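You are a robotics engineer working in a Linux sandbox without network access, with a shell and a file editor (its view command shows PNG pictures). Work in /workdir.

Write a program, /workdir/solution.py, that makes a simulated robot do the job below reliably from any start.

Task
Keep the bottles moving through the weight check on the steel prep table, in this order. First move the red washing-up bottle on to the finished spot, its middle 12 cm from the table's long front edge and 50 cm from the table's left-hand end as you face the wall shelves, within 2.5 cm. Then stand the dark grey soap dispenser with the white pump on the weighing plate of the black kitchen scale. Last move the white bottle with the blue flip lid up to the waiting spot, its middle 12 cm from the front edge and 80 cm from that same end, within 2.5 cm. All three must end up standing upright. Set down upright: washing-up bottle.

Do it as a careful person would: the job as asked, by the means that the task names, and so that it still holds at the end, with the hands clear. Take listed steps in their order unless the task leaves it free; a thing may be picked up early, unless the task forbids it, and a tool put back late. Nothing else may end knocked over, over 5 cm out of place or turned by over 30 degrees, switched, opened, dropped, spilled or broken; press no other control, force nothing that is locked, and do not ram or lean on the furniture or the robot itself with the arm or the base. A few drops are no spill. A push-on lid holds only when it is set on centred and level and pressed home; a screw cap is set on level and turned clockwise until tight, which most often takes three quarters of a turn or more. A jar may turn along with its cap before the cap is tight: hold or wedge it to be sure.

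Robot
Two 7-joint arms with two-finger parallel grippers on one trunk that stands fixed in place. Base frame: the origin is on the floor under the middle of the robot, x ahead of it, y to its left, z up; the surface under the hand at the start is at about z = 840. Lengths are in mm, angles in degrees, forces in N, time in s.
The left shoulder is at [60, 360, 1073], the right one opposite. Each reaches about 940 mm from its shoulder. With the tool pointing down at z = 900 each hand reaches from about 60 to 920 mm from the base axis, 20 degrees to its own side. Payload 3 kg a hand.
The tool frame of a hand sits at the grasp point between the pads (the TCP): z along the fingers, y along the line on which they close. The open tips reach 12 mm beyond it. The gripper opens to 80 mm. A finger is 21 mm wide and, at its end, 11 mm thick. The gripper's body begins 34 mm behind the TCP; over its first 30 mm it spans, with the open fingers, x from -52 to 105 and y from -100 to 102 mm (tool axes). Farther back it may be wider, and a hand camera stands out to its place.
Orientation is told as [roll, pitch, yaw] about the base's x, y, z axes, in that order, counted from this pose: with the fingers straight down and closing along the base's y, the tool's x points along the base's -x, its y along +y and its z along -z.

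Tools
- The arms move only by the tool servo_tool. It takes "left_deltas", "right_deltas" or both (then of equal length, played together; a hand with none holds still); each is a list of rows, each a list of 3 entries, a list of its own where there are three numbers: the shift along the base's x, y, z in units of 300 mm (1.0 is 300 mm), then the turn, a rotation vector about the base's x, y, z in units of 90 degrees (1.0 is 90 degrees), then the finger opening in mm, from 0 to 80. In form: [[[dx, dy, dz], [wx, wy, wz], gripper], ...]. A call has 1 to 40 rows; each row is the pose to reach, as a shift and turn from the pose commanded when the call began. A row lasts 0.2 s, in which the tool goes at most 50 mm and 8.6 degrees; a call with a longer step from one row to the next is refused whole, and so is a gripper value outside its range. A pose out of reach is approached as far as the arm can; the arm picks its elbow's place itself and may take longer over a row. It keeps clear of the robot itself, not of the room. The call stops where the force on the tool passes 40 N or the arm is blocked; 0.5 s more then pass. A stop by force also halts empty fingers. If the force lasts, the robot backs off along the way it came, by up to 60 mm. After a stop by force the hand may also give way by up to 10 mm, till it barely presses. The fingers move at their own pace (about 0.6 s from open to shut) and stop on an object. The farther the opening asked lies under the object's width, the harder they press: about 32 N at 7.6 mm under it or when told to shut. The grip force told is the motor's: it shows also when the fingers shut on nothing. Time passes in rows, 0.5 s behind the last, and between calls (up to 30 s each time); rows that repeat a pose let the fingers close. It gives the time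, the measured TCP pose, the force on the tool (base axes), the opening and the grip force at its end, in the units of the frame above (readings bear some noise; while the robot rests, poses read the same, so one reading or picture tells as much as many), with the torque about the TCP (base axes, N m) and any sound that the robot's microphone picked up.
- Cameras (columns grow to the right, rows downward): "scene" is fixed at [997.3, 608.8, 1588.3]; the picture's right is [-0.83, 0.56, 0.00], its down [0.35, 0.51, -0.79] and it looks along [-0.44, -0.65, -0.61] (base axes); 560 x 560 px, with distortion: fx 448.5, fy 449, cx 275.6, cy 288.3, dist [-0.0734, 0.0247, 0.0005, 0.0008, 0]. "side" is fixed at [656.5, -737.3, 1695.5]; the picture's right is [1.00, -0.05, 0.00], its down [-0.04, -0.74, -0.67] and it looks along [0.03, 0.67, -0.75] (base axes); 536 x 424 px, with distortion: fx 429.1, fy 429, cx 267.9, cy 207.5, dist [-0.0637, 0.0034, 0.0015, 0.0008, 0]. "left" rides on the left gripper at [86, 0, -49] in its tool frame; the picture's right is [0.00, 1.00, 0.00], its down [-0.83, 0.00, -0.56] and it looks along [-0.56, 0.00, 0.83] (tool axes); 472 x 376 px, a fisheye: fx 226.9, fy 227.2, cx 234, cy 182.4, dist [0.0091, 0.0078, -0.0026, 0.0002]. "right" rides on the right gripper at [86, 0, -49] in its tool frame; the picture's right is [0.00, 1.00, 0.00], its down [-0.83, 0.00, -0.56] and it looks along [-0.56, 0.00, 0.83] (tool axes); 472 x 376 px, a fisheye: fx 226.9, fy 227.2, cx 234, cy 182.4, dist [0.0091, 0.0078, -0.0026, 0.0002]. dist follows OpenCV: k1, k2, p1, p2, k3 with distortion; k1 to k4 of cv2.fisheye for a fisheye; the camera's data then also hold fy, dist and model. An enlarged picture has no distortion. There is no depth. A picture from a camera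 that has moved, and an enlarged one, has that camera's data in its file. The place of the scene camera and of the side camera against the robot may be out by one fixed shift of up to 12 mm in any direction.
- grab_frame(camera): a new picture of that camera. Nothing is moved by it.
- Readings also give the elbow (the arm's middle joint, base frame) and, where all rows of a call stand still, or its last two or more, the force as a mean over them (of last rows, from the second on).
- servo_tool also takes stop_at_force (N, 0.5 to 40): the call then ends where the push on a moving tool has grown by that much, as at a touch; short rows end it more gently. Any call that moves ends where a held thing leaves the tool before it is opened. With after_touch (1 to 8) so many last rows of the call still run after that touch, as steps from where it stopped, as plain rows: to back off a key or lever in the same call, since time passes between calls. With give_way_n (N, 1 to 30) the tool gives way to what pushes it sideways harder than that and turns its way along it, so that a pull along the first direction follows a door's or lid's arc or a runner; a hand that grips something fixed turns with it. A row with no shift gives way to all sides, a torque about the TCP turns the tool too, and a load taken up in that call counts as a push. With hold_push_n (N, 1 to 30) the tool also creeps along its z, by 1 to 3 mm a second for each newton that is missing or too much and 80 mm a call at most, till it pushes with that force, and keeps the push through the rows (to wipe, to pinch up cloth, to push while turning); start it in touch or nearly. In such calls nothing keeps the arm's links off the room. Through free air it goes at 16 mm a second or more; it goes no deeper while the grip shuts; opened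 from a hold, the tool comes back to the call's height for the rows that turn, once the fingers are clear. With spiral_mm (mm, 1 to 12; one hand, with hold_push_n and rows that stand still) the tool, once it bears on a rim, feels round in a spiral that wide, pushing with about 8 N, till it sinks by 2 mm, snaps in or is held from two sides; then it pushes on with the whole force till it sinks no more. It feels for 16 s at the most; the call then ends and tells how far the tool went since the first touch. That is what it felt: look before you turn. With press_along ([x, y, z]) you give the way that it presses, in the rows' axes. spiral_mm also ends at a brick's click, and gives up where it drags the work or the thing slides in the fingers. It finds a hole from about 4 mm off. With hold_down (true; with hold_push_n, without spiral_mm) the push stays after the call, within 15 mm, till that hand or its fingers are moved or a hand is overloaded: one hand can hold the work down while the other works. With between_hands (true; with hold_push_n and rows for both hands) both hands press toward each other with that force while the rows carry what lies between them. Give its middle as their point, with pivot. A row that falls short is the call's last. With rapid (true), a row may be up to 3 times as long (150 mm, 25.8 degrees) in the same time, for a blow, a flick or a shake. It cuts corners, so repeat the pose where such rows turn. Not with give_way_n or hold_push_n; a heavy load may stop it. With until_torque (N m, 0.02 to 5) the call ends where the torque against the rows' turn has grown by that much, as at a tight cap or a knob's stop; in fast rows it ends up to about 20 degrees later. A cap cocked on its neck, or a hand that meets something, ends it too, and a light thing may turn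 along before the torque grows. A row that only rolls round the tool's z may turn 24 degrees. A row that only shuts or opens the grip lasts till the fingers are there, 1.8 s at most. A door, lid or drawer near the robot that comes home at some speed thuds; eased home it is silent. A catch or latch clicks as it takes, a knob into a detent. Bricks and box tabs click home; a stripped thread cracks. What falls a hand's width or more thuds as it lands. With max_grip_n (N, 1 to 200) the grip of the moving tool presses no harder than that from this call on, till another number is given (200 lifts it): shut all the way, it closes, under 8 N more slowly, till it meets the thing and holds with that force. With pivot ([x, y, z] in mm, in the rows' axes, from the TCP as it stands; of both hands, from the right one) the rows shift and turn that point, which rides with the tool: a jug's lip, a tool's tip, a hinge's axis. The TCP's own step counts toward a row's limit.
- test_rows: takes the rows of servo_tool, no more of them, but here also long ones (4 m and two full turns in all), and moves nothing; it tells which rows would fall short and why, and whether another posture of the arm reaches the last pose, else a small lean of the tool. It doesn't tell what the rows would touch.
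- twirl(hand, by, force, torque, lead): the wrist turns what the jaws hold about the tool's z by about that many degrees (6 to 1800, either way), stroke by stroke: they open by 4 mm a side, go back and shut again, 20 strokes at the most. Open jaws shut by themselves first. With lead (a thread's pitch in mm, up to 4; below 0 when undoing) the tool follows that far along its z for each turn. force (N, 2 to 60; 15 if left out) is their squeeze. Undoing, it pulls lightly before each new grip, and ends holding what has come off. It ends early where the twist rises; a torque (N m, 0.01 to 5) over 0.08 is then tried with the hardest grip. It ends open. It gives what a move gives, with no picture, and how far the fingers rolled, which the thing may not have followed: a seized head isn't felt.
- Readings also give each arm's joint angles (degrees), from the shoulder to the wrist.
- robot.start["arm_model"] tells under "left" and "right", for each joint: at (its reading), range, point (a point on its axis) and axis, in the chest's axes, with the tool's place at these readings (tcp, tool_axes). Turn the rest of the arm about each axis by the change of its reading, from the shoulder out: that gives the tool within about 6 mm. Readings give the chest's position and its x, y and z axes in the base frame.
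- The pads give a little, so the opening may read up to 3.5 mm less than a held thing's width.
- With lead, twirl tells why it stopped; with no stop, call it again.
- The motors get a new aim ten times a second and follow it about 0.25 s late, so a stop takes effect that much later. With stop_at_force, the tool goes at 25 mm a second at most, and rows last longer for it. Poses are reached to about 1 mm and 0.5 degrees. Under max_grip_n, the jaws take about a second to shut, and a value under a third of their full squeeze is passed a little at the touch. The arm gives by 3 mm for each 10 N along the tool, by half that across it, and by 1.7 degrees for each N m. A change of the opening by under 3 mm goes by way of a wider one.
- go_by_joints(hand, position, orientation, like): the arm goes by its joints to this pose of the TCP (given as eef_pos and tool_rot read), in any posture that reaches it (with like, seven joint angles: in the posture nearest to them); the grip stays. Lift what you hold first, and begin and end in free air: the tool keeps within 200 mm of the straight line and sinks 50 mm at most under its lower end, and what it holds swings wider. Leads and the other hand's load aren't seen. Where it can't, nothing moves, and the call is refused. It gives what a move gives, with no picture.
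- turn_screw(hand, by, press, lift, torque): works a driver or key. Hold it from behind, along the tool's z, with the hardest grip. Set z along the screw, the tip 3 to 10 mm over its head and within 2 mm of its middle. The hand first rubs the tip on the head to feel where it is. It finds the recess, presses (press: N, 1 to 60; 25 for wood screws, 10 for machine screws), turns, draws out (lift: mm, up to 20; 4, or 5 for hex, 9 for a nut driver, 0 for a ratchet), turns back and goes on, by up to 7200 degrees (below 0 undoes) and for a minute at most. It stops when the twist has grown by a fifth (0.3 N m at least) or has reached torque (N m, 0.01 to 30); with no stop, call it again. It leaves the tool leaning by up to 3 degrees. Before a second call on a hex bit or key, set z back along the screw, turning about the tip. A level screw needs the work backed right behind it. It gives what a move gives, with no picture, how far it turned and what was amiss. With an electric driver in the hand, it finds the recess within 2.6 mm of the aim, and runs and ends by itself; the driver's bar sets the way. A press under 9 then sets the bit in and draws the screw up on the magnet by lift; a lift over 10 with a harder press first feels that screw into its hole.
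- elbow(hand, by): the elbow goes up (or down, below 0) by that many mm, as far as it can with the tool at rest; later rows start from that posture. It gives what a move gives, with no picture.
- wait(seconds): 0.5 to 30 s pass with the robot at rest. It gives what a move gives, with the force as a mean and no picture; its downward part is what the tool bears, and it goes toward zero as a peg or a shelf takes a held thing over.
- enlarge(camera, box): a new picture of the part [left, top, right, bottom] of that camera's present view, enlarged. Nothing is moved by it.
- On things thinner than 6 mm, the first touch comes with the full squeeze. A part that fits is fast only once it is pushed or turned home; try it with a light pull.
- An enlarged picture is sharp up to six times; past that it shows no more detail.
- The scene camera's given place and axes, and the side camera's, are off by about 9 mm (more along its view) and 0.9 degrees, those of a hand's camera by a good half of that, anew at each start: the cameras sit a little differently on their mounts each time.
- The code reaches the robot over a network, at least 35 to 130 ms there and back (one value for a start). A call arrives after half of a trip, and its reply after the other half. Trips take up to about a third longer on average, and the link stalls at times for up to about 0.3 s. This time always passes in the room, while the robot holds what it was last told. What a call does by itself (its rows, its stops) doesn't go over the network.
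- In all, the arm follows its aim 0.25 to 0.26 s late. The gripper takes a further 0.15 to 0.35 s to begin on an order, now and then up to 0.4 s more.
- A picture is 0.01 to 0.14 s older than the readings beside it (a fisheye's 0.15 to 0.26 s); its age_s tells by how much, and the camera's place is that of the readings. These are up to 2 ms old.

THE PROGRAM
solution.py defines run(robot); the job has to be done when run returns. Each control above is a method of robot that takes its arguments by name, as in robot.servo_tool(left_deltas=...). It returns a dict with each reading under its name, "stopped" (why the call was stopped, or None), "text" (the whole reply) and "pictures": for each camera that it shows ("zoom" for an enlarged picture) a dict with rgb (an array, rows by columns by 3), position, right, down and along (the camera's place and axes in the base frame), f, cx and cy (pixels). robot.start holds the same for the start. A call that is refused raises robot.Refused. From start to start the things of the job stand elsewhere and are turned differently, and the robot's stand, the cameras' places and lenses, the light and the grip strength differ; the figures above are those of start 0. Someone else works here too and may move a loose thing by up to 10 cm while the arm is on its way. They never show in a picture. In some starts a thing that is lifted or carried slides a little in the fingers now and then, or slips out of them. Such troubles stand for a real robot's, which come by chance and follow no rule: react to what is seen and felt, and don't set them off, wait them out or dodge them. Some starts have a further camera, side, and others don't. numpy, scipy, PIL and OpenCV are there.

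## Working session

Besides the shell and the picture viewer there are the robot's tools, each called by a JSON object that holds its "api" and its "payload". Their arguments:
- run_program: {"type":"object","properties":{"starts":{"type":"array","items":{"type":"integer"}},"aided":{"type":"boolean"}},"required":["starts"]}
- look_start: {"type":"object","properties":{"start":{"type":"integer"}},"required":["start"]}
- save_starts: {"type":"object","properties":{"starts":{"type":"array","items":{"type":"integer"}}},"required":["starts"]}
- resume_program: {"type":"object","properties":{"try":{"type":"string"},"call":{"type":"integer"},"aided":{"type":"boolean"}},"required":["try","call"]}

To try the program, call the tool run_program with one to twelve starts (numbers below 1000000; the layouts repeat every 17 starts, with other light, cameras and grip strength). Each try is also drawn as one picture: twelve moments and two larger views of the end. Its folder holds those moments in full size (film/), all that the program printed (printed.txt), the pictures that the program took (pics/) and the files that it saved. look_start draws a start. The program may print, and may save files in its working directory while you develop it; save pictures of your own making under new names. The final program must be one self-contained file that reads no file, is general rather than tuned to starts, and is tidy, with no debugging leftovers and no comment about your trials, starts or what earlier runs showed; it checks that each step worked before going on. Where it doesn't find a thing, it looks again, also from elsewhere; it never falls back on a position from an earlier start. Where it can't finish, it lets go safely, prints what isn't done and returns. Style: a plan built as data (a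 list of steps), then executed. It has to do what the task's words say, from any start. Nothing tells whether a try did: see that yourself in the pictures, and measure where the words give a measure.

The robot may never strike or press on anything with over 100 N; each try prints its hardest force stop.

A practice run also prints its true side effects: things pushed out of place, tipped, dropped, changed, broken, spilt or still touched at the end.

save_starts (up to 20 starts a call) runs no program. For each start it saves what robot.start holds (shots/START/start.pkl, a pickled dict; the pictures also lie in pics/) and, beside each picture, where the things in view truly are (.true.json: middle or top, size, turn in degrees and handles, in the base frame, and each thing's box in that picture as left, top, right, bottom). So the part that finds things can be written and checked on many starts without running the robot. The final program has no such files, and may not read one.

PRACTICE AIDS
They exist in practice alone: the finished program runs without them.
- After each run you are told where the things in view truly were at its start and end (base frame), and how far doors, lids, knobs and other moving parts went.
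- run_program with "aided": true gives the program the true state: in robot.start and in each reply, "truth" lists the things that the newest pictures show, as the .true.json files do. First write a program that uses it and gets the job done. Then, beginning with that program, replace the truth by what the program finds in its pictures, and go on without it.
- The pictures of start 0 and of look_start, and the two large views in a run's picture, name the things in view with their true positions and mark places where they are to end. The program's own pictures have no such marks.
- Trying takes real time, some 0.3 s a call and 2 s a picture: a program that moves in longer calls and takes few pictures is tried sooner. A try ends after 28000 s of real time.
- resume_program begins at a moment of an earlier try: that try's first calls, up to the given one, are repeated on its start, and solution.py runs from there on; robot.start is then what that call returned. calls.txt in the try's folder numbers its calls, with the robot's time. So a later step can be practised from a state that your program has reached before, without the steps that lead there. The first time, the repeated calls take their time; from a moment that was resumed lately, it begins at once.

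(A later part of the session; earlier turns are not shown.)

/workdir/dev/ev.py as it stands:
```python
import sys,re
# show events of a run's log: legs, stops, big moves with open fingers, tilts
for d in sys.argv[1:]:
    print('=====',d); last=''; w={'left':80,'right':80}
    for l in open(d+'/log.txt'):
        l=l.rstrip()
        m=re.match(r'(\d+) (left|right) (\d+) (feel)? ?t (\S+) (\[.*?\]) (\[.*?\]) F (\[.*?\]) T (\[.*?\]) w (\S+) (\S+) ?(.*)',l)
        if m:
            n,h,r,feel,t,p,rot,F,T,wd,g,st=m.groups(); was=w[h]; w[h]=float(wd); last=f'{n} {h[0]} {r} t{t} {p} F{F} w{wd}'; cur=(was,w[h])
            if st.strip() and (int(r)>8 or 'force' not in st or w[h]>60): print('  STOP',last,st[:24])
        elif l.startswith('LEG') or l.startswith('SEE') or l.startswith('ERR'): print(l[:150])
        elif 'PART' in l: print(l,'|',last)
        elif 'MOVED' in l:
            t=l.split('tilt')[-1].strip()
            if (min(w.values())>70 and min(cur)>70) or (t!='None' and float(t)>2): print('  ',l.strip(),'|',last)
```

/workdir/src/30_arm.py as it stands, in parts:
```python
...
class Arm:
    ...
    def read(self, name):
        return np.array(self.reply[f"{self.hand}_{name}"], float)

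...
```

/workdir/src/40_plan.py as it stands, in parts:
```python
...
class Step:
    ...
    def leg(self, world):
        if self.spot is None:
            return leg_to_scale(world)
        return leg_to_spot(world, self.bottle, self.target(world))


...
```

{"api": "run_program", "payload": {"starts": [60,56], "aided": true}}

```text
start 60: the program ran to its end; ended at 283 s after 118 calls; force stops 0; side effects: none; picture: runs/014_start60/film.png
truly, at the start (base frame, mm): washing-up liquid middle [550.0, 87.0, 952.0], turned 0.0 degrees; front of the prep table top [640.0, -130.0, 840.0], turned 0.0 degrees; grey soap dispenser middle [715.0, -186.0, 912.0], turned 56.0 degrees; kitchen scale pan top [918.0, -140.0, 858.0], turned -90.0 degrees; cream cleaner middle [562.0, -371.0, 943.0], turned 0.0 degrees; cream cleaner flip lid middle [562.0, -371.0, 1050.0], turned to -0.0 degrees (shut 0.0, open 150.0); soap pump middle [718.0, -192.0, 1006.0], slid to -0.0 (shut 0.0, open 13.0); scrubbing brush middle [849.0, 97.0, 882.0], turned 80.0 degrees; kitchen scale tare button middle [814.0, -195.0, 859.0], slid to -0.0 (shut 0.0, open 2.0); sink plug middle [830.0, 290.0, 858.0], turned 0.0 degrees
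truly, at the end (base frame, mm): washing-up liquid middle [627.0, 236.0, 952.0], turned 0.0 degrees; front of the prep table top [640.0, -130.0, 840.0], turned 0.0 degrees; grey soap dispenser middle [925.0, -142.0, 930.0], turned 59.0 degrees; kitchen scale pan top [918.0, -140.0, 858.0], turned -90.0 degrees; cream cleaner middle [631.0, -63.0, 943.0], turned 0.0 degrees
truly, parts that move: cream cleaner flip lid turns from 0 (shut) to 150 (open) degrees: -0 at the start, -0 to 0.5 on the way, -0 at the end; soap pump slides from 0 (shut) to 13 (open) mm: -0 at the start, -0 to -0 on the way, -0 at the end; kitchen scale tare button slides from 0 (shut) to 2 (open) mm: -0 at the start, -0 to -0 on the way, -0 at the end; spray bottle trigger turns from 0 (shut) to 20 (open) degrees: -0 at the start, -0 to -0 on the way, -0 at the end
Done: the red washing-up bottle stands on the finished spot, 2 mm from its middle.
Done: the soap dispenser stands on the scale's weighing plate, 8 mm from its middle.
Done: the white bottle stands on the waiting spot, 4 mm from its middle.
calls 118 legs 3 t 282.8 real 401

start 56: the program ran to its end; ended at 409 s after 204 calls; force stops 0; side effects: none; picture: runs/014_start56/film.png
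truly, at the start (base frame, mm): washing-up liquid middle [658.0, -39.0, 952.0], turned 0.0 degrees; front of the prep table top [640.0, -130.0, 840.0], turned 0.0 degrees; grey soap dispenser middle [688.0, -335.0, 912.0], turned 45.0 degrees; kitchen scale pan top [918.0, -140.0, 858.0], turned -90.0 degrees; cream cleaner middle [554.0, -375.0, 943.0], turned 0.0 degrees; cream cleaner flip lid middle [554.0, -375.0, 1050.0], turned to -0.0 degrees (shut 0.0, open 150.0); soap pump middle [690.0, -341.0, 1006.0], slid to -0.0 (shut 0.0, open 13.0); scrubbing brush middle [849.0, 97.0, 882.0], turned 80.0 degrees; sink plug middle [830.0, 290.0, 858.0], turned 0.0 degrees; kitchen scale tare button middle [814.0, -195.0, 859.0], slid to -0.0 (shut 0.0, open 2.0); sponge middle [910.0, 230.0, 856.0]; tomato middle [870.0, -380.0, 869.0], turned 0.0 degrees; tomato middle [870.0, -470.0, 869.0], turned 80.0 degrees
truly, at the end (base frame, mm): washing-up liquid middle [630.0, 235.0, 952.0], turned 0.0 degrees; front of the prep table top [640.0, -130.0, 840.0], turned 0.0 degrees; grey soap dispenser middle [919.0, -143.0, 930.0], turned 51.0 degrees; kitchen scale pan top [918.0, -140.0, 858.0], turned -90.0 degrees; cream cleaner middle [630.0, -62.0, 943.0], turned -3.0 degrees
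truly, parts that move: cream cleaner flip lid turns from 0 (shut) to 150 (open) degrees: -0 at the start, -0 to 0.5 on the way, -0 at the end; soap pump slides from 0 (shut) to 13 (open) mm: -0 at the start, -0 to -0 on the way, -0 at the end; kitchen scale tare button slides from 0 (shut) to 2 (open) mm: -0 at the start, -0 to -0 on the way, -0 at the end; spray bottle trigger turns from 0 (shut) to 20 (open) degrees: -0 at the start, -0 to -0 on the way, -0 at the end
Done: the red washing-up bottle stands on the finished spot, 2 mm from its middle.
Done: the soap dispenser stands on the scale's weighing plate, 3 mm from its middle.
Done: the white bottle stands on the waiting spot, 0 mm from its middle.
calls 204 legs 7 t 408.7 real 536
```

```bash
cd /workdir && cat > dev/probe.py <<'E'
import cv2, numpy as np
def run(robot):
    o=robot.start
    for h in ('left','right'):
        print(h,o['t'],o[h+'_eef_pos'],o[h+'_tool_rot'],'F',o[h+'_force'],'T',o[h+'_torque'],'w',o[h+'_width'],o[h+'_grip_force'])
    print(o.get('stopped'), o.get('sound'))
    print(o['text'][:300])
    for t in o.get('truth',[]):
        if 'soap' in t['name'] or 'cream' in t['name']: print(t)
    for c in ('scene','right'):
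        r=robot.grab_frame(camera=c)
        cv2.imwrite('p_%s.png'%c,np.ascontiguousarray(r['pictures'][c]['rgb'][:,:,::-1]))
    for t in r.get('truth',[]):
        if 'soap' in t['name'] or 'cream' in t['name']: print(t)
E
cp dev/probe.py solution.py; sed -n '/LEG/,$p' runs/014_start60/log.txt | cut -c1-220 | sed -n 22,60p
```

```text
30 wait [-0.4, -0.6, -0.3] [0.6, 0.1, -0.3] 80.1 80.0
31 grab_frame {'camera': 'left'}
see follow red w (626, 236, 0, 840) moved 1 q 0.60 0s
32 left 1  t 87.6 [626.3, 235.8, 1111.6] [-0.1, -0.1, 1.7] F [-0.1, -0.7, 0.0] T [0.02, -0.01, -0.03] w 80.1 0.0   
33 left 12  t 91.0 [642.1, 600.7, 1227.8] [0.0, 20.0, 0.0] F [0.3, -0.7, -0.4] T [-0.02, 0.01, 0.01] w 80.1 0.1   
34 wait [0.0, -0.3, 0.1] [0.6, 0.5, -1.2] 80.1 80.0
35 grab_frame {'camera': 'left'}
36 left 12  t 95.4 [618.5, 229.2, 1279.9] [-0.1, 10.3, 0.4] F [-0.4, -0.8, 0.3] T [0.03, -0.01, -0.04] w 80.1 0.1   
37 wait [-0.1, 0.6, -0.4] [0.8, -0.6, 0.2] 80.1 80.0
38 grab_frame {'camera': 'left'}
39 left 12  t 99.7 [480.3, 599.8, 1259.7] [0.1, 0.0, 0.0] F [0.3, 1.2, -1.1] T [-0.03, 0.01, 0.0] w 80.1 0.2   
40 right 16  t 103.7 [680.1, -100.4, 1279.0] [-0.1, -0.1, -0.2] F [0.8, 0.3, 0.1] T [0.01, -0.01, 0.01] w 80.0 0.1   
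41 wait [-0.2, -0.4, 0.0] [-0.6, -0.7, 0.2] 80.1 80.0
42 grab_frame {'camera': 'right'}
43 right 11  t 107.9 [619.7, -429.5, 1279.7] [-0.2, 9.8, 0.0] F [0.9, -0.6, -1.4] T [-0.05, -0.01, -0.01] w 80.0 0.0   
44 wait [0.2, -0.7, 0.2] [0.2, -0.3, 0.1] 80.1 80.0
45 grab_frame {'camera': 'right'}
see find kitch (899, -138, 0, 840) moved 0 q 0.62 2s
see find red w (625, 236, 2, 840) moved 1 q 0.54 1s
see find white (557, -368, -2, 840) moved 0 q 0.42 17s
see find soap  (712, -183, 56, 840) moved 0 q 0.69 2s
WORLD {'prep ': (507, 737, 0, 840), 'kitch': (899, -138, 0, 840), 'red w': (625, 236, 2, 840), 'white': (557, -368, -2, 840), 'soap ': (712, -183, 56, 840)}
LEG ('soap ', 'right', 42, 349, [[712, -183, -17], [787, -123, -17], [917, -138, -17]]) 1.3s
46 right 10  t 134.8 [669.4, -168.6, 1152.4] [0.1, -41.7, -17.1] F [0.0, -0.5, 1.0] T [0.0, 0.04, 0.01] w 80.0 0.1   
47 wait [-1.3, -0.8, 0.0] [0.2, -0.2, -1.4] 80.1 80.0
48 grab_frame {'camera': 'right'}
see follow soap  (709, -180, 56, 840) moved 4 q 0.71 0s
49 right 6 feel t 141.4 [663.7, -165.3, 1038.2] [0.3, -42.2, -17.2] F [-0.4, -0.9, 0.0] T [0.02, 0.0, -0.01] w 80.0 0.1   
50 wait [-0.3, 0.0, -0.2] [0.2, 0.9, -0.2] 80.1 80.0
51 grab_frame {'camera': 'right'}
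see follow soap  (707, -179, 56, 840) moved 2 q 0.54 0s
52 right 6 feel t 146.5 [707.7, -179.6, 985.7] [0.2, -42.2, -17.2] F [0.4, 0.7, 0.3] T [0.01, 0.0, -0.03] w 80.0 0.0   
53 wait [-0.7, -0.2, -0.5] [0.7, 0.4, 0.5] 80.1 80.0
54 grab_frame {'camera': 'right'}
see between_fingers soap  0.36
55 right 3  t 149.6 [707.5, -179.7, 985.8] [0.3, -42.2, -17.3] F [0.0, -1.4, 0.9] T [0.05, -0.04, 0.0] w 25.9 43.1   
      MOVED grey soap dispenser [ 715. -186.  912.] -> [ 716. -184.  913.] yaw 56.0 56.0 tilt 1
56 right 3  t 150.8 [706.8, -179.7, 996.2] [0.3, -41.9, -17.2] F [-0.1, 0.7, -4.9] T [0.02, 0.02, 0.02] w 25.9 43.6   
      MOVED grey soap dispenser [ 716. -184.  913.] -> [ 715. -184.  923.] yaw 56.0 56.0 tilt 2
```

{"api": "resume_program", "payload": {"try": "013_start60", "call": 57, "aided": true}}

```text
start 60: the program ran to its end; ended at 140 s after 2 calls; force stops 0; side effects: soap dispenser is still touched; picture: runs/015_start60/film.png
truly, at the start (base frame, mm): washing-up liquid middle [550.0, 87.0, 952.0], turned 0.0 degrees; front of the prep table top [640.0, -130.0, 840.0], turned 0.0 degrees; grey soap dispenser middle [715.0, -186.0, 912.0], turned 56.0 degrees; kitchen scale pan top [918.0, -140.0, 858.0], turned -90.0 degrees; cream cleaner middle [562.0, -371.0, 943.0], turned 0.0 degrees; cream cleaner flip lid middle [562.0, -371.0, 1050.0], turned to -0.0 degrees (shut 0.0, open 150.0); soap pump middle [718.0, -192.0, 1006.0], slid to -0.0 (shut 0.0, open 13.0); scrubbing brush middle [849.0, 97.0, 882.0], turned 80.0 degrees; kitchen scale tare button middle [814.0, -195.0, 859.0], slid to -0.0 (shut 0.0, open 2.0); sink plug middle [830.0, 290.0, 858.0], turned 0.0 degrees
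truly, at the end (base frame, mm): washing-up liquid middle [627.0, 235.0, 952.0], turned 0.0 degrees; front of the prep table top [640.0, -130.0, 840.0], turned 0.0 degrees; grey soap dispenser middle [716.0, -184.0, 923.0], turned 56.0 degrees; kitchen scale pan top [918.0, -140.0, 858.0], turned -90.0 degrees; cream cleaner middle [562.0, -371.0, 943.0], turned 0.0 degrees; soap pump middle [720.0, -188.0, 1017.0], slid to -0.0 (shut 0.0, open 13.0); kitchen scale tare button middle [814.0, -195.0, 859.0], slid to -0.0 (shut 0.0, open 2.0); kitchen scale middle [900.0, -140.0, 849.0], turned -90.0 degrees; cream cleaner flip lid middle [562.0, -371.0, 1050.0], turned to -0.0 degrees (shut 0.0, open 150.0); tomato middle [870.0, -380.0, 869.0], turned 0.0 degrees; scrubbing brush middle [849.0, 97.0, 882.0], turned 80.0 degrees; tomato middle [960.0, -390.0, 870.0], turned 40.0 degrees; tomato middle [870.0, -470.0, 869.0], turned 80.0 degrees; steel pan middle [920.0, -470.0, 890.0], turned -90.0 degrees; lemon middle [965.0, -480.0, 872.0], turned 120.0 degrees; measuring jug middle [1110.0, -270.0, 912.0], turned -90.0 degrees
truly, parts that move: cream cleaner flip lid turns from 0 (shut) to 150 (open) degrees: -0 at the start, -0 to -0 on the way, -0 at the end; soap pump slides from 0 (shut) to 13 (open) mm: -0 at the start, -0 to -0 on the way, -0 at the end; kitchen scale tare button slides from 0 (shut) to 2 (open) mm: -0 at the start, -0 to -0 on the way, -0 at the end
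left 139.8 [480.2, 599.2, 1260.2] [0.0, 0.2, -0.1] F [0.1, 0.1, 0.0] T [0.02, 0.0, 0.0] w 80.0 0.1
right 139.8 [707.1, -180.1, 996.5] [-0.5, -42.0, -16.4] F [0.0, 0.2, -4.0] T [0.01, 0.05, 0.01] w 26.4 42.8
None None
t: 139.8
left_eef_pos: [480.2, 599.2, 1260.2]
left_tool_rot: [0.0, 0.2, -0.1]
left_force: [0.1, 0.1, 0.0]
left_mean force: [0.11, -0.23, -0.12]
left_torque: [0.02, 0.0, 0.0]
left_width: 80.0
left_grip_force: 0.1
left_joint angles: [-6.1, -14.0, -20.2, 105.1, -4.9, 88.2, -25.7]
left_elbow: [57.6, 387
{'name': 'grey soap dispenser', 'centre': [716.0, -184.0, 923.0], 'size': [87.0, 56.0, 144.0], 'yaw': 56.0, 'tilt': 1, 'foot_top_z': [850.0, 996.0]}
{'name': 'cream cleaner', 'centre': [562.0, -371.0, 943.0], 'size': [80.0, 46.0, 205.0], 'yaw': 0.0, 'tilt': 0, 'foot_top_z': [840.0, 1045.0]}
{'name': 'soap pump', 'centre': [720.0, -188.0, 1017.0], 'moves': 'slides', 'axis': [-0.01, -0.02, -1.0], 'now': -0.0, 'shut_open': [0.0, 13.0]}
{'name': 'cream cleaner flip lid', 'centre': [562.0, -371.0, 1050.0], 'handles': [[562.0, -393.0, 1047.0]], 'moves': 'turns', 'axis': [-1.0, 0.0, 0.0], 'pivot': [562.0, -351.0, 1047.0], 'now': -0.0, 'shut_open': [0.0, 150.0]}
{'name': 'grey soap dispenser', 'centre': [716.0, -184.0, 923.0], 'size': [87.0, 56.0, 144.0], 'yaw': 56.0, 'tilt': 1, 'foot_top_z': [850.0, 996.0]}
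{'name': 'cream cleaner', 'centre': [562.0, -371.0, 943.0], 'size': [80.0, 46.0, 205.0], 'yaw': 0.0, 'tilt': 0, 'foot_top_z': [840.0, 1045.0]}
{'name': 'soap pump', 'centre': [720.0, -188.0, 1017.0], 'moves': 'slides', 'axis': [-0.01, -0.02, -1.0], 'now': -0.0, 'shut_open': [0.0, 13.0]}
{'name': 'cream cleaner flip lid', 'centre': [562.0, -371.0, 1050.0], 'handles': [[562.0, -393.0, 1047.0]], 'moves': 'turns', 'axis': [-1.0, 0.0, 0.0], 'pivot': [562.0, -351.0, 1047.0], 'now': -0.0, 'shut_open': [0.0, 150.0]}
```

{"api": "resume_program", "payload": {"try": "013_start60", "call": 59, "aided": true}}

```text
start 60: the program ran to its end; ended at 143 s after 2 calls; force stops 0; side effects: soap dispenser is still touched; picture: runs/016_start60/film.png
truly, at the start (base frame, mm): washing-up liquid middle [550.0, 87.0, 952.0], turned 0.0 degrees; front of the prep table top [640.0, -130.0, 840.0], turned 0.0 degrees; grey soap dispenser middle [715.0, -186.0, 912.0], turned 56.0 degrees; kitchen scale pan top [918.0, -140.0, 858.0], turned -90.0 degrees; cream cleaner middle [562.0, -371.0, 943.0], turned 0.0 degrees; cream cleaner flip lid middle [562.0, -371.0, 1050.0], turned to -0.0 degrees (shut 0.0, open 150.0); soap pump middle [718.0, -192.0, 1006.0], slid to -0.0 (shut 0.0, open 13.0); scrubbing brush middle [849.0, 97.0, 882.0], turned 80.0 degrees; kitchen scale tare button middle [814.0, -195.0, 859.0], slid to -0.0 (shut 0.0, open 2.0); sink plug middle [830.0, 290.0, 858.0], turned 0.0 degrees
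truly, at the end (base frame, mm): washing-up liquid middle [627.0, 235.0, 952.0], turned 0.0 degrees; front of the prep table top [640.0, -130.0, 840.0], turned 0.0 degrees; grey soap dispenser middle [736.0, -170.0, 924.0], turned 56.0 degrees; kitchen scale pan top [918.0, -140.0, 858.0], turned -90.0 degrees; cream cleaner middle [562.0, -371.0, 943.0], turned 0.0 degrees; soap pump middle [740.0, -175.0, 1017.0], slid to -0.0 (shut 0.0, open 13.0); kitchen scale tare button middle [814.0, -195.0, 859.0], slid to -0.0 (shut 0.0, open 2.0); kitchen scale middle [900.0, -140.0, 849.0], turned -90.0 degrees; cream cleaner flip lid middle [562.0, -371.0, 1050.0], turned to -0.0 degrees (shut 0.0, open 150.0); tomato middle [870.0, -380.0, 869.0], turned 0.0 degrees; scrubbing brush middle [849.0, 97.0, 882.0], turned 80.0 degrees; tomato middle [960.0, -390.0, 870.0], turned 40.0 degrees; tomato middle [870.0, -470.0, 869.0], turned 80.0 degrees; steel pan middle [920.0, -470.0, 890.0], turned -90.0 degrees; measuring jug middle [1110.0, -270.0, 912.0], turned -90.0 degrees; lemon middle [965.0, -480.0, 872.0], turned 120.0 degrees
truly, parts that move: cream cleaner flip lid turns from 0 (shut) to 150 (open) degrees: -0 at the start, -0 to -0 on the way, -0 at the end; soap pump slides from 0 (shut) to 13 (open) mm: -0 at the start, -0 to -0 on the way, -0 at the end; kitchen scale tare button slides from 0 (shut) to 2 (open) mm: -0 at the start, -0 to -0 on the way, -0 at the end
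left 142.7 [480.6, 599.2, 1260.0] [0.0, 0.2, -0.1] F [0.1, 0.1, 0.0] T [0.02, 0.0, 0.0] w 80.0 0.1
right 142.7 [727.3, -166.7, 996.9] [0.0, -41.8, -16.8] F [0.0, 0.2, -4.0] T [0.01, 0.05, 0.01] w 26.4 42.8
None None
t: 142.7
left_eef_pos: [480.6, 599.2, 1260.0]
left_tool_rot: [0.0, 0.2, -0.1]
left_force: [0.1, 0.1, 0.0]
left_mean force: [0.11, -0.23, -0.12]
left_torque: [0.02, 0.0, 0.0]
left_width: 80.0
left_grip_force: 0.1
left_joint angles: [-6.1, -14.0, -20.2, 105.1, -4.8, 88.2, -25.7]
left_elbow: [57.6, 387
{'name': 'grey soap dispenser', 'centre': [736.0, -170.0, 924.0], 'size': [87.0, 56.0, 144.0], 'yaw': 56.0, 'tilt': 1, 'foot_top_z': [851.0, 996.0]}
{'name': 'cream cleaner', 'centre': [562.0, -371.0, 943.0], 'size': [80.0, 46.0, 205.0], 'yaw': 0.0, 'tilt': 0, 'foot_top_z': [840.0, 1045.0]}
{'name': 'soap pump', 'centre': [740.0, -175.0, 1017.0], 'moves': 'slides', 'axis': [-0.01, -0.01, -1.0], 'now': -0.0, 'shut_open': [0.0, 13.0]}
{'name': 'cream cleaner flip lid', 'centre': [562.0, -371.0, 1050.0], 'handles': [[562.0, -393.0, 1047.0]], 'moves': 'turns', 'axis': [-1.0, 0.0, 0.0], 'pivot': [562.0, -351.0, 1047.0], 'now': -0.0, 'shut_open': [0.0, 150.0]}
{'name': 'grey soap dispenser', 'centre': [736.0, -170.0, 924.0], 'size': [87.0, 56.0, 144.0], 'yaw': 56.0, 'tilt': 1, 'foot_top_z': [851.0, 996.0]}
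{'name': 'cream cleaner', 'centre': [562.0, -371.0, 943.0], 'size': [80.0, 46.0, 205.0], 'yaw': 0.0, 'tilt': 0, 'foot_top_z': [840.0, 1045.0]}
{'name': 'soap pump', 'centre': [740.0, -175.0, 1017.0], 'moves': 'slides', 'axis': [-0.01, -0.01, -1.0], 'now': -0.0, 'shut_open': [0.0, 13.0]}
{'name': 'cream cleaner flip lid', 'centre': [562.0, -371.0, 1050.0], 'handles': [[562.0, -393.0, 1047.0]], 'moves': 'turns', 'axis': [-1.0, 0.0, 0.0], 'pivot': [562.0, -351.0, 1047.0], 'now': -0.0, 'shut_open': [0.0, 150.0]}
```

{"api": "resume_program", "payload": {"try": "013_start60", "call": 60, "aided": true}}

```text
start 60: the program ran to its end; ended at 145 s after 2 calls; force stops 0; side effects: soap dispenser is still touched; picture: runs/017_start60/film.png
truly, at the start (base frame, mm): washing-up liquid middle [550.0, 87.0, 952.0], turned 0.0 degrees; front of the prep table top [640.0, -130.0, 840.0], turned 0.0 degrees; grey soap dispenser middle [715.0, -186.0, 912.0], turned 56.0 degrees; kitchen scale pan top [918.0, -140.0, 858.0], turned -90.0 degrees; cream cleaner middle [562.0, -371.0, 943.0], turned 0.0 degrees; cream cleaner flip lid middle [562.0, -371.0, 1050.0], turned to -0.0 degrees (shut 0.0, open 150.0); soap pump middle [718.0, -192.0, 1006.0], slid to -0.0 (shut 0.0, open 13.0); scrubbing brush middle [849.0, 97.0, 882.0], turned 80.0 degrees; kitchen scale tare button middle [814.0, -195.0, 859.0], slid to -0.0 (shut 0.0, open 2.0); sink plug middle [830.0, 290.0, 858.0], turned 0.0 degrees
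truly, at the end (base frame, mm): washing-up liquid middle [627.0, 235.0, 952.0], turned 0.0 degrees; front of the prep table top [640.0, -130.0, 840.0], turned 0.0 degrees; grey soap dispenser middle [736.0, -170.0, 913.0], turned 56.0 degrees; kitchen scale pan top [918.0, -140.0, 858.0], turned -90.0 degrees; cream cleaner middle [562.0, -371.0, 943.0], turned 0.0 degrees; soap pump middle [740.0, -175.0, 1006.0], slid to -0.0 (shut 0.0, open 13.0); kitchen scale tare button middle [814.0, -195.0, 859.0], slid to -0.0 (shut 0.0, open 2.0); kitchen scale middle [900.0, -140.0, 849.0], turned -90.0 degrees; cream cleaner flip lid middle [562.0, -371.0, 1050.0], turned to -0.0 degrees (shut 0.0, open 150.0); tomato middle [870.0, -380.0, 869.0], turned 0.0 degrees; scrubbing brush middle [849.0, 97.0, 882.0], turned 80.0 degrees; tomato middle [960.0, -390.0, 870.0], turned 40.0 degrees; tomato middle [870.0, -470.0, 869.0], turned 80.0 degrees; steel pan middle [920.0, -470.0, 890.0], turned -90.0 degrees; measuring jug middle [1110.0, -270.0, 912.0], turned -90.0 degrees; lemon middle [965.0, -480.0, 872.0], turned 120.0 degrees
truly, parts that move: cream cleaner flip lid turns from 0 (shut) to 150 (open) degrees: -0 at the start, -0 to -0 on the way, -0 at the end; soap pump slides from 0 (shut) to 13 (open) mm: -0 at the start, -0 to -0 on the way, -0 at the end; kitchen scale tare button slides from 0 (shut) to 2 (open) mm: -0 at the start, -0 to -0 on the way, -0 at the end
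left 144.5 [480.5, 599.3, 1260.0] [0.0, 0.2, -0.1] F [0.1, 0.1, 0.0] T [0.01, -0.03, -0.02] w 80.0 0.1
right 144.5 [727.5, -167.0, 985.9] [0.1, -41.8, -16.9] F [0.1, -0.4, -2.5] T [0.08, 0.04, 0.02] w 26.3 42.9
stopped in row 5 (right hand): the force on the tool changed by as much as was asked; the commanded pose now lies on the row's line, as far along as the tool got None
t: 144.5
left_eef_pos: [480.5, 599.3, 1260.0]
left_tool_rot: [0.0, 0.2, -0.1]
left_force: [0.1, 0.1, 0.0]
left_torque: [0.01, -0.03, -0.02]
left_width: 80.0
left_grip_force: 0.1
left_joint angles: [-6.1, -14.0, -20.2, 105.1, -4.8, 88.2, -25.7]
left_elbow: [55.9, 387.8, 1396.0]
right_eef_pos: [727.5,
{'name': 'grey soap dispenser', 'centre': [736.0, -170.0, 913.0], 'size': [87.0, 56.0, 144.0], 'yaw': 56.0, 'tilt': 1, 'foot_top_z': [840.0, 985.0]}
{'name': 'cream cleaner', 'centre': [562.0, -371.0, 943.0], 'size': [80.0, 46.0, 205.0], 'yaw': 0.0, 'tilt': 0, 'foot_top_z': [840.0, 1045.0]}
{'name': 'soap pump', 'centre': [740.0, -175.0, 1006.0], 'moves': 'slides', 'axis': [-0.01, -0.01, -1.0], 'now': -0.0, 'shut_open': [0.0, 13.0]}
{'name': 'cream cleaner flip lid', 'centre': [562.0, -371.0, 1050.0], 'handles': [[562.0, -393.0, 1047.0]], 'moves': 'turns', 'axis': [-1.0, 0.0, 0.0], 'pivot': [562.0, -351.0, 1047.0], 'now': -0.0, 'shut_open': [0.0, 150.0]}
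{'name': 'grey soap dispenser', 'centre': [736.0, -170.0, 913.0], 'size': [87.0, 56.0, 144.0], 'yaw': 56.0, 'tilt': 1, 'foot_top_z': [840.0, 985.0]}
{'name': 'cream cleaner', 'centre': [562.0, -371.0, 943.0], 'size': [80.0, 46.0, 205.0], 'yaw': 0.0, 'tilt': 0, 'foot_top_z': [840.0, 1045.0]}
{'name': 'soap pump', 'centre': [740.0, -175.0, 1006.0], 'moves': 'slides', 'axis': [-0.01, -0.01, -1.0], 'now': -0.0, 'shut_open': [0.0, 13.0]}
{'name': 'cream cleaner flip lid', 'centre': [562.0, -371.0, 1050.0], 'handles': [[562.0, -393.0, 1047.0]], 'moves': 'turns', 'axis': [-1.0, 0.0, 0.0], 'pivot': [562.0, -351.0, 1047.0], 'now': -0.0, 'shut_open': [0.0, 150.0]}
```

```bash
cd /workdir && ls runs/013_start60/pics | head -50; cat dev/slip.py | head -40; python3 dev/ev.py runs/014_start56 | cut -c1-230
```

```text
000_left.json
000_left.png
000_right.json
000_right.png
000_scene.json
000_scene.png
000_side.json
000_side.png
005_left.json
005_left.png
009_left.json
009_left.png
014_right.json
014_right.png
018_right.json
018_right.png
023_left.json
023_left.png
027_left.json
027_left.png
040_left.json
040_left.png
045_left.json
045_left.png
049_left.json
049_left.png
054_right.json
054_right.png
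058_right.json
058_right.png
062_right.json
062_right.png
066_right.json
066_right.png
069_right.json
069_right.png
083_right.json
083_right.png
089_left.json
089_left.png
092_left.json
092_left.png
097_right.json
097_right.png
101_right.json
101_right.png
106_left.json
106_left.png
109_left.json
109_left.png
import re,sys
for f in sys.argv[1:]:
    print('==',f); last=None
    L=open(f).read().split('\n')
    for i,l in enumerate(L):
        m=re.match(r'move (\w+) .*-> (\[.*?\]) (\[.*?\]) .* F (\[.*?\]) T (\[.*?\]) w (\S+) (\S+) (.*) \[\] (\S+)',l)
        if m: cur=m
        elif 'TRUE' in l:
            c=eval(l[l.index('['):l.index(']')+1]); p=eval(cur[2]); rel=[round(a-b) for a,b in zip(c,p)]; tail=l[l.index(']')+1:]
            if last is None or max(abs(a-b) for a,b in zip(rel,last))>1: print(cur[9],'tcp',cur[2],'rel',rel,tail,'F',cur[4],'T',cur[5],cur[6],cur[7],cur[8][:60]); last=rel
===== runs/014_start56
LEG ('red w', 'left', 0, 290, [[657, -41, 4], [630, 235, 4]]) 0.3s
  STOP 25 l 35 t68.2 [655.8, -12.0, 1051.1] F[-0.9, 0.4, 1.5] w32.5 stopped in row 5 (left h
LEG ('red w', 'left', 0, 261, [[656, -12, 0], [630, 235, 0]]) 0.4s
  STOP 42 l 31 t92.3 [647.2, 76.4, 1050.9] F[0.6, -0.5, 1.5] w32.6 stopped in row 12 (left 
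LEG ('red w', 'left', 0, 166, [[647, 75, 2], [630, 235, 2]]) 0.3s
LEG ('white', 'right', 0, 246, [[554, -378, 43], [569, -378, 43], [620, -505, 43]]) 4.6s
LEG ('soap ', 'right', 42, 512, [[688, -338, -27], [733, -173, -27], [793, -128, -27], [917, -144, -27]]) 1.3s
   MOVED grey soap dispenser [ 688. -335.  921.] -> [ 725. -169.  916.] yaw 45.0 51.0 tilt 3 | 109 r 22 t216.4 [732.3, -173.4, 995.3] F[0.0, 0.1, -5.2] w26.5
   MOVED grey soap dispenser [ 725. -169.  916.] -> [ 726. -170.  913.] yaw 51.0 51.0 tilt 3 | 111 r 5 t218.8 [733.2, -173.7, 992.5] F[0.3, 0.5, -3.8] w26.5
SEE follow soap  (721, -167, 52, 840) moved 13 q 0.56 0s
LEG ('soap ', 'right', 42, 332, [[722, -169, -23], [827, -124, -23], [919, -144, -23]]) 1.6s
  STOP 151 r 12 t296.8 [918.7, -144.1, 1004.7] F[0.0, -0.2, -2.8] w27.0 stopped in row 6 (right 
LEG ('white', 'right', 0, 454, [[622, -507, 41], [630, -65, 41]]) 0.5s
      PART cream cleaner flip lid 0.1 0.4 | 178 r 2 t346.6 [619.3, -505.6, 1045.9] F[0.0, 0.2, -6.2] w41.1
      PART cream cleaner flip lid 0.4 -0.0 | 184 r 3 t371.1 [630.2, -64.6, 1036.3] F[-0.2, -0.6, -0.3] w80.1
```

View /workdir/runs/013_start60/film/08_146s.png

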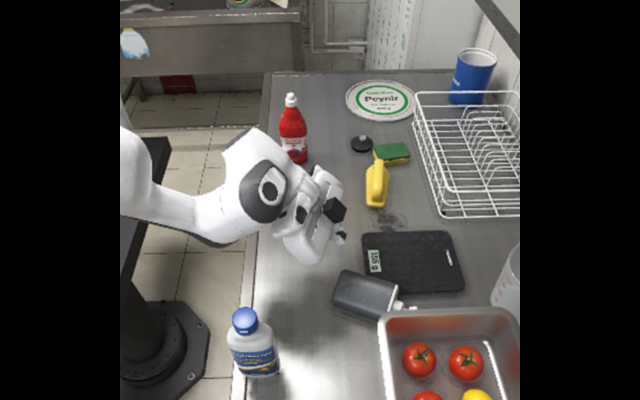

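```bash
cd /workdir && ls runs | tr '\n' ' '; echo; cat > dev/slips2.py <<'E'
import sys,re,glob,os
import numpy as np
tot={}
for f in sorted(glob.glob('runs/*/log.txt')):
    L=open(f).read().split('\n'); leg=None; held=False; t0=None; out=[]
    aided=any('MOVED' in l for l in L)
    for i,l in enumerate(L):
        if l.startswith('LEG') and 'None' not in l[:10]:
            m=re.match(r"LEG \('(.*?)', '(\w+)', (\d+)",l)
            if m: leg=(m[1],int(m[3]))
        m=re.match(r'(\d+) (left|right) (\d+) (feel)? ?t (\S+) (\[.*?\]) (\[.*?\]) F (\[.*?\]) T (\[.*?\]) w (\S+) (\S+) ?(.*)',l)
        if m and leg:
            n,h,r,feel,t,p,rot,F,T,wd,g,st=m.groups(); t=float(t)
            if float(g)>10 and not held: held=True; t0=t
            elif held and float(g)<10 and float(wd)>70:
                held=False; k=(leg[0],leg[1]>0); tot.setdefault(k,[0,0,0]); tot[k][0]+=t-t0; tot[k][1]+=1
            if held and st.strip() and (int(r)>8 or float(wd)<15 or 'force on the tool changed' not in st):
                k=(leg[0],leg[1]>0); tot.setdefault(k,[0,0,0]); tot[k][2]+=1
                if leg[1]>0 or float(wd)<15: print(f[5:-8],leg,n,r,t,'+%.1f'%(t-t0),p,F,T,wd,st[:60],'|',L[i+1].strip()[:110] if 'MOVED' in L[i+1] else '')
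print(tot)
E
python3 dev/slips2.py | cut -c1-330
```

```text
002_start0 003_start0 003_start11 003_start3 003_start6 003_start7 003_start9 004_start0 004_start3 004_start6 005_start0 005_start11 006_start0 006_start1 007_start0 007_start1 008_start11 008_start3 008_start4 008_start5 008_start6 008_start7 009_start10 009_start12 009_start13 009_start14 009_start15 009_start16 009_start2 009_start8 009_start9 010_start17 010_start18 010_start20 010_start23 011_start19 011_start21 011_start22 011_start24 011_start25 011_start26 011_start27 011_start28 011_start29 011_start30 011_start31 011_start32 012_start33 012_start36 012_start38 012_start45 012_start46 012_start49 013_start51 013_start52 013_start53 013_start54 013_start55 013_start56 013_start57 013_start58 013_start59 013_start60 013_start61 013_start62 014_start56 014_start60 015_start60 016_start60 017_start60 
007_start0 ('soap ', 30) 65 24 114.2 +17.1 [846.5, -184.9, 1015.4] [-0.1, 0.0, -4.4] [-0.02, 0.01, -0.02] 26.5 stopped in row 17 (right hand): the force on the tool change | MOVED grey soap dispenser [ 731. -151.  940.] -> [ 846. -185.  936.] yaw 130.0 130.0 tilt 1
007_start0 ('soap ', 30) 70 14 123.3 +26.2 [911.5, -197.3, 1009.5] [-0.1, 0.0, -2.7] [-0.01, -0.06, 0.02] 26.4 stopped in row 7 (right hand): the force on the tool changed | MOVED grey soap dispenser [ 912. -197.  944.] -> [ 911. -198.  930.] yaw 130.0 130.0 tilt 1
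007_start1 ('soap ', 42) 66 24 124.1 +17.0 [797.5, -124.3, 1012.6] [0.0, 0.5, -4.2] [-0.01, -0.01, 0.01] 27.0 stopped in row 10 (right hand): the force on the tool change | MOVED grey soap dispenser [ 730. -135.  939.] -> [ 798. -124.  936.] yaw -176.0 -180.0 tilt 0
007_start1 ('soap ', 42) 71 14 135.4 +28.3 [912.8, -135.4, 1006.8] [0.4, -0.4, -2.1] [-0.03, -0.06, -0.01] 27.0 stopped in row 8 (right hand): the force on the tool changed | MOVED grey soap dispenser [ 913. -135.  946.] -> [ 913. -135.  930.] yaw 178.0 178.0 tilt 0
008_start11 ('soap ', 30) 67 12 112.3 +20.5 [903.5, -88.6, 1005.8] [-0.1, -0.6, -2.6] [0.0, -0.04, 0.0] 26.4 stopped in row 6 (right hand): the force on the tool changed | MOVED grey soap dispenser [903. -89. 940.] -> [904. -89. 930.] yaw 167.0 167.0 tilt 0
008_start3 ('soap ', 30) 86 12 154.7 +23.9 [902.2, -91.0, 1005.1] [-0.3, -0.3, -2.2] [0.02, -0.01, 0.04] 26.5 stopped in row 6 (right hand): the force on the tool changed | MOVED grey soap dispenser [902. -90. 941.] -> [902. -91. 930.] yaw 176.0 176.0 tilt 0
008_start4 ('soap ', 42) 89 12 164.6 +23.1 [911.4, -131.1, 1003.8] [0.1, 0.5, -2.1] [-0.01, -0.02, 0.0] 26.7 stopped in row 6 (right hand): the force on the tool changed | MOVED grey soap dispenser [ 910. -132.  940.] -> [ 911. -131.  930.] yaw 97.0 97.0 tilt 0
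008_start5 ('soap ', 42) 132 16 216.7 +5.2 [717.7, -255.7, 996.6] [-0.4, 0.1, -4.2] [0.01, 0.02, 0.04] 26.5 stopped in row 6 (right hand): the force on the tool changed | MOVED grey soap dispenser [ 718. -290.  922.] -> [ 718. -256.  919.] yaw 90.0 89.0 tilt 0
008_start5 ('soap ', 42) 160 12 268.2 +24.0 [913.3, -134.4, 1005.5] [0.1, 0.8, -2.5] [0.02, -0.01, 0.03] 26.7 stopped in row 6 (right hand): the force on the tool changed | MOVED grey soap dispenser [ 913. -135.  939.] -> [ 913. -134.  930.] yaw 88.0 88.0 tilt 0
008_start6 ('soap ', 42) 89 12 164.7 +29.3 [916.7, -146.4, 1003.8] [-0.3, -0.1, -3.2] [-0.05, -0.01, -0.02] 27.2 stopped in row 6 (right hand): the force on the tool changed | MOVED grey soap dispenser [ 916. -145.  941.] -> [ 916. -146.  930.] yaw 82.0 82.0 tilt 0
008_start7 ('soap ', 42) 107 12 192.5 +23.4 [922.4, -133.0, 1004.4] [0.4, -0.5, -4.1] [0.0, -0.04, 0.03] 27.0 stopped in row 6 (right hand): the force on the tool changed | MOVED grey soap dispenser [ 923. -133.  940.] -> [ 922. -133.  930.] yaw 160.0 160.0 tilt 0
009_start10 ('soap ', 30) 74 21 121.9 +5.9 [627.6, -113.3, 999.1] [-0.9, -1.5, 0.0] [0.04, -0.01, 0.0] 30.5 stopped in row 9 (right hand): the force on the tool changed | MOVED grey soap dispenser [ 565. -109.  922.] -> [ 624. -118.  912.] yaw 178.0 171.0 tilt 0
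009_start10 ('soap ', 42) 99 23 162.4 +16.4 [806.8, -127.6, 1014.2] [-0.1, -0.5, -4.3] [0.01, -0.01, 0.01] 26.4 stopped in row 12 (right hand): the force on the tool change | MOVED grey soap dispenser [ 727. -124.  939.] -> [ 806. -128.  933.] yaw 171.0 170.0 tilt 1
009_start10 ('soap ', 42) 104 14 172.4 +26.4 [909.6, -133.0, 1011.6] [-0.7, 0.1, -2.3] [-0.01, -0.06, -0.02] 26.5 stopped in row 6 (right hand): the force on the tool changed | MOVED grey soap dispenser [ 909. -134.  942.] -> [ 909. -133.  931.] yaw 170.0 170.0 tilt 1
009_start12 ('soap ', 42) 81 12 147.8 +27.6 [942.7, -185.9, 1004.1] [-0.1, -0.2, -2.8] [0.02, -0.03, -0.01] 27.3 stopped in row 5 (right hand): the force on the tool changed | MOVED grey soap dispenser [ 943. -186.  940.] -> [ 943. -186.  930.] yaw -170.0 -170.0 tilt 0
009_start13 ('soap ', 42) 103 12 183.8 +21.3 [918.8, -183.9, 1004.2] [0.2, 0.6, -2.7] [-0.02, 0.02, -0.04] 26.6 stopped in row 6 (right hand): the force on the tool changed | MOVED grey soap dispenser [ 917. -183.  941.] -> [ 917. -183.  930.] yaw 95.0 95.0 tilt 0
009_start14 ('soap ', 42) 118 24 209.0 +18.7 [910.6, -144.4, 1015.1] [0.2, -0.2, -4.3] [-0.01, 0.04, -0.01] 26.5 stopped in row 24 (right hand): the force on the tool change | MOVED grey soap dispenser [ 726. -139.  940.] -> [ 911. -144.  935.] yaw 174.0 173.0 tilt 1
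009_start14 ('soap ', 42) 120 12 211.7 +21.4 [910.5, -144.2, 1010.2] [0.6, -0.2, -2.4] [-0.02, -0.02, 0.0] 26.5 stopped in row 4 (right hand): the force on the tool changed | MOVED grey soap dispenser [ 911. -144.  935.] -> [ 911. -143.  930.] yaw 173.0 173.0 tilt 0
009_start15 ('soap ', 42) 102 11 171.3 +20.4 [946.6, -184.4, 1003.9] [0.2, -1.0, -2.2] [0.01, -0.06, 0.0] 26.7 stopped in row 5 (right hand): the force on the tool changed | MOVED grey soap dispenser [ 946. -186.  940.] -> [ 946. -185.  930.] yaw 115.0 115.0 tilt 0
009_start16 ('soap ', 42) 101 10 187.7 +5.0 [717.9, -28.1, 997.6] [0.2, -0.2, 0.1] [-0.03, 0.04, -0.02] 28.5 stopped in row 3 (right hand): the force on the tool changed | MOVED grey soap dispenser [716. -15. 923.] -> [718. -28. 912.] yaw 177.0 177.0 tilt 0
009_start16 ('soap ', 42) 128 12 236.2 +23.0 [912.2, -133.0, 1003.3] [-0.6, -0.4, -2.1] [0.0, 0.03, 0.0] 27.1 stopped in row 6 (right hand): the force on the tool changed | MOVED grey soap dispenser [ 912. -132.  942.] -> [ 912. -133.  930.] yaw 177.0 177.0 tilt 0
009_start2 ('soap ', 42) 81 12 138.5 +20.7 [946.3, -157.0, 1004.9] [0.5, 0.1, -2.4] [-0.04, -0.01, -0.01] 27.3 stopped in row 6 (right hand): the force on the tool changed | MOVED grey soap dispenser [ 946. -157.  940.] -> [ 946. -157.  930.] yaw 90.0 90.0 tilt 0
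009_start8 ('soap ', 30) 100 12 165.8 +20.0 [911.0, -194.7, 1006.1] [-0.2, -0.9, -2.4] [0.03, -0.03, -0.02] 26.5 stopped in row 6 (right hand): the force on the tool changed | MOVED grey soap dispenser [ 912. -195.  939.] -> [ 912. -194.  930.] yaw -157.0 -157.0 tilt 0
009_start9 ('soap ', 42) 81 12 138.8 +20.4 [909.5, -140.4, 1004.2] [0.6, 0.5, -3.5] [0.02, 0.0, 0.01] 27.0 stopped in row 6 (right hand): the force on the tool changed | MOVED grey soap dispenser [ 909. -141.  940.] -> [ 910. -141.  930.] yaw 56.0 57.0 tilt 0
010_start17 ('soap ', 30) 100 12 198.1 +20.5 [914.0, -189.9, 1009.9] [0.0, 0.7, -2.6] [0.04, -0.06, 0.03] 26.4 stopped in row 4 (right hand): the force on the tool changed | 
010_start18 ('soap ', 42) 66 12 164.9 +23.7 [912.8, -134.6, 1003.2] [0.4, -0.6, -3.0] [-0.02, 0.04, 0.0] 27.2 stopped in row 6 (right hand): the force on the tool changed | 
010_start20 ('soap ', 30) 83 12 178.6 +20.7 [902.4, -107.6, 1010.2] [-0.1, 0.3, -2.9] [0.01, -0.06, -0.01] 26.4 stopped in row 5 (right hand): the force on the tool changed | 
010_start23 ('soap ', 42) 86 11 198.7 +28.3 [911.0, -147.2, 1004.1] [0.3, 0.4, -3.1] [0.01, 0.04, -0.03] 27.2 stopped in row 5 (right hand): the force on the tool changed | 
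011_start19 ('soap ', 42) 65 11 145.5 +20.6 [947.2, -157.5, 1004.6] [0.3, 0.1, -3.2] [-0.03, -0.03, -0.02] 27.0 stopped in row 6 (right hand): the force on the tool changed | 
011_start21 ('soap ', 42) 87 12 200.3 +22.8 [913.2, -145.4, 1004.2] [1.0, 0.3, -2.8] [0.03, -0.04, 0.0] 26.7 stopped in row 7 (right hand): the force on the tool changed | 
011_start22 ('soap ', 42) 131 12 264.4 +26.1 [912.7, -138.2, 1010.0] [0.9, -0.5, -2.9] [0.02, -0.08, -0.04] 26.4 stopped in row 4 (right hand): the force on the tool changed | 
011_start24 ('soap ', 42) 109 13 242.8 +3.9 [694.6, -269.3, 995.5] [-1.0, 0.4, -0.2] [-0.01, 0.02, -0.01] 29.8 stopped in row 3 (right hand): the force on the tool changed | 
011_start24 ('soap ', 42) 136 12 295.1 +25.3 [921.1, -132.0, 1004.5] [0.0, -0.9, -2.4] [-0.02, -0.09, -0.01] 26.8 stopped in row 6 (right hand): the force on the tool changed | 
011_start25 ('soap ', 30) 82 11 170.6 +20.3 [912.5, -192.5, 1004.7] [0.5, -0.4, -2.5] [0.0, -0.08, -0.01] 27.1 stopped in row 6 (right hand): the force on the tool changed | 
011_start26 ('soap ', 42) 65 12 165.0 +20.9 [926.8, -141.0, 1004.4] [0.5, -0.2, -4.0] [0.04, 0.01, 0.03] 26.8 stopped in row 6 (right hand): the force on the tool changed | 
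011_start27 ('soap ', 30) 65 11 155.2 +25.6 [911.0, -140.7, 1004.9] [-0.4, 0.0, -2.7] [-0.01, -0.04, 0.04] 26.6 stopped in row 6 (right hand): the force on the tool changed | 
011_start28 ('soap ', 30) 65 12 146.7 +20.0 [903.2, -91.3, 1009.5] [-0.1, 0.7, -2.4] [0.03, -0.1, -0.03] 26.2 stopped in row 5 (right hand): the force on the tool changed | 
011_start29 ('soap ', 42) 65 12 155.9 +27.4 [941.9, -186.9, 1003.3] [1.0, -0.4, -2.3] [0.02, 0.01, 0.0] 26.9 stopped in row 6 (right hand): the force on the tool changed | 
011_start30 ('soap ', 42) 86 12 189.4 +20.1 [925.9, -193.9, 1004.0] [0.0, 0.3, -3.1] [0.01, -0.02, 0.01] 26.7 stopped in row 6 (right hand): the force on the tool changed | 
011_start31 ('soap ', 42) 117 12 240.2 +20.8 [914.9, -144.1, 1010.4] [0.3, 0.7, -2.9] [-0.01, -0.07, -0.04] 26.4 stopped in row 4 (right hand): the force on the tool changed | 
011_start32 ('soap ', 42) 85 12 186.5 +20.3 [947.1, -184.9, 1005.3] [-0.2, 0.1, -3.0] [-0.05, 0.03, -0.02] 26.9 stopped in row 6 (right hand): the force on the tool changed | 
012_start33 ('soap ', 42) 113 12 258.2 +22.5 [919.8, -140.9, 1004.8] [-0.4, 0.2, -3.4] [0.02, 0.0, -0.01] 26.7 stopped in row 6 (right hand): the force on the tool changed | 
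012_start36 ('soap ', 50) 124 12 273.6 +20.7 [955.8, -139.5, 1003.4] [-0.1, 0.2, -2.9] [0.01, -0.03, 0.0] 26.6 stopped in row 6 (right hand): the force on the tool changed | 
012_start38 ('soap ', 30) 107 12 224.7 +20.3 [912.7, -149.0, 1006.7] [0.1, 0.3, -1.5] [0.0, -0.03, -0.03] 26.5 stopped in row 6 (right hand): the force on the tool changed | 
012_start45 ('soap ', 30) 83 13 187.2 +20.2 [902.7, -89.8, 1009.7] [0.5, 0.0, -3.0] [-0.03, -0.05, -0.03] 26.4 stopped in row 6 (right hand): the force on the tool changed | 
012_start46 ('soap ', 42) 112 23 233.9 +4.0 [675.9, -386.0, 997.2] [-0.2, 0.5, -0.3] [0.01, 0.03, 0.01] 29.4 stopped in row 3 (right hand): the force on the tool changed | 
012_start46 ('soap ', 42) 139 12 287.6 +27.4 [952.8, -192.7, 1004.8] [-1.0, -1.6, -2.5] [-0.04, -0.04, 0.01] 27.2 stopped in row 6 (right hand): the force on the tool changed | 
012_start49 ('soap ', 42) 147 12 274.6 +24.3 [954.5, -198.4, 1003.2] [-0.5, 0.2, -2.9] [-0.1, 0.04, -0.02] 27.0 stopped in row 6 (right hand): the force on the tool changed | 
014_start56 ('soap ', 42) 151 12 296.8 +19.9 [918.7, -144.1, 1004.7] [0.0, -0.2, -2.8] [-0.06, 0.05, 0.02] 27.0 stopped in row 6 (right hand): the force on the tool changed | MOVED grey soap dispenser [ 919. -143.  940.] -> [ 918. -143.  930.] yaw 51.0 51.0 tilt 0
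014_start60 ('soap ', 42) 65 12 170.7 +21.1 [916.0, -138.3, 1004.5] [-0.5, 1.6, -3.1] [0.05, -0.02, -0.03] 25.9 stopped in row 6 (right hand): the force on the tool changed | MOVED grey soap dispenser [ 925. -143.  940.] -> [ 925. -142.  931.] yaw 59.0 59.0 tilt 1
{('red w', False): [595.8000000000002, 46, 5], ('soap ', True): [1100.0, 50, 50], ('white', False): [1109.4, 78, 18], ('soap ', False): [230.6, 19, 5], ('red w', True): [44.2, 2, 0]}
```

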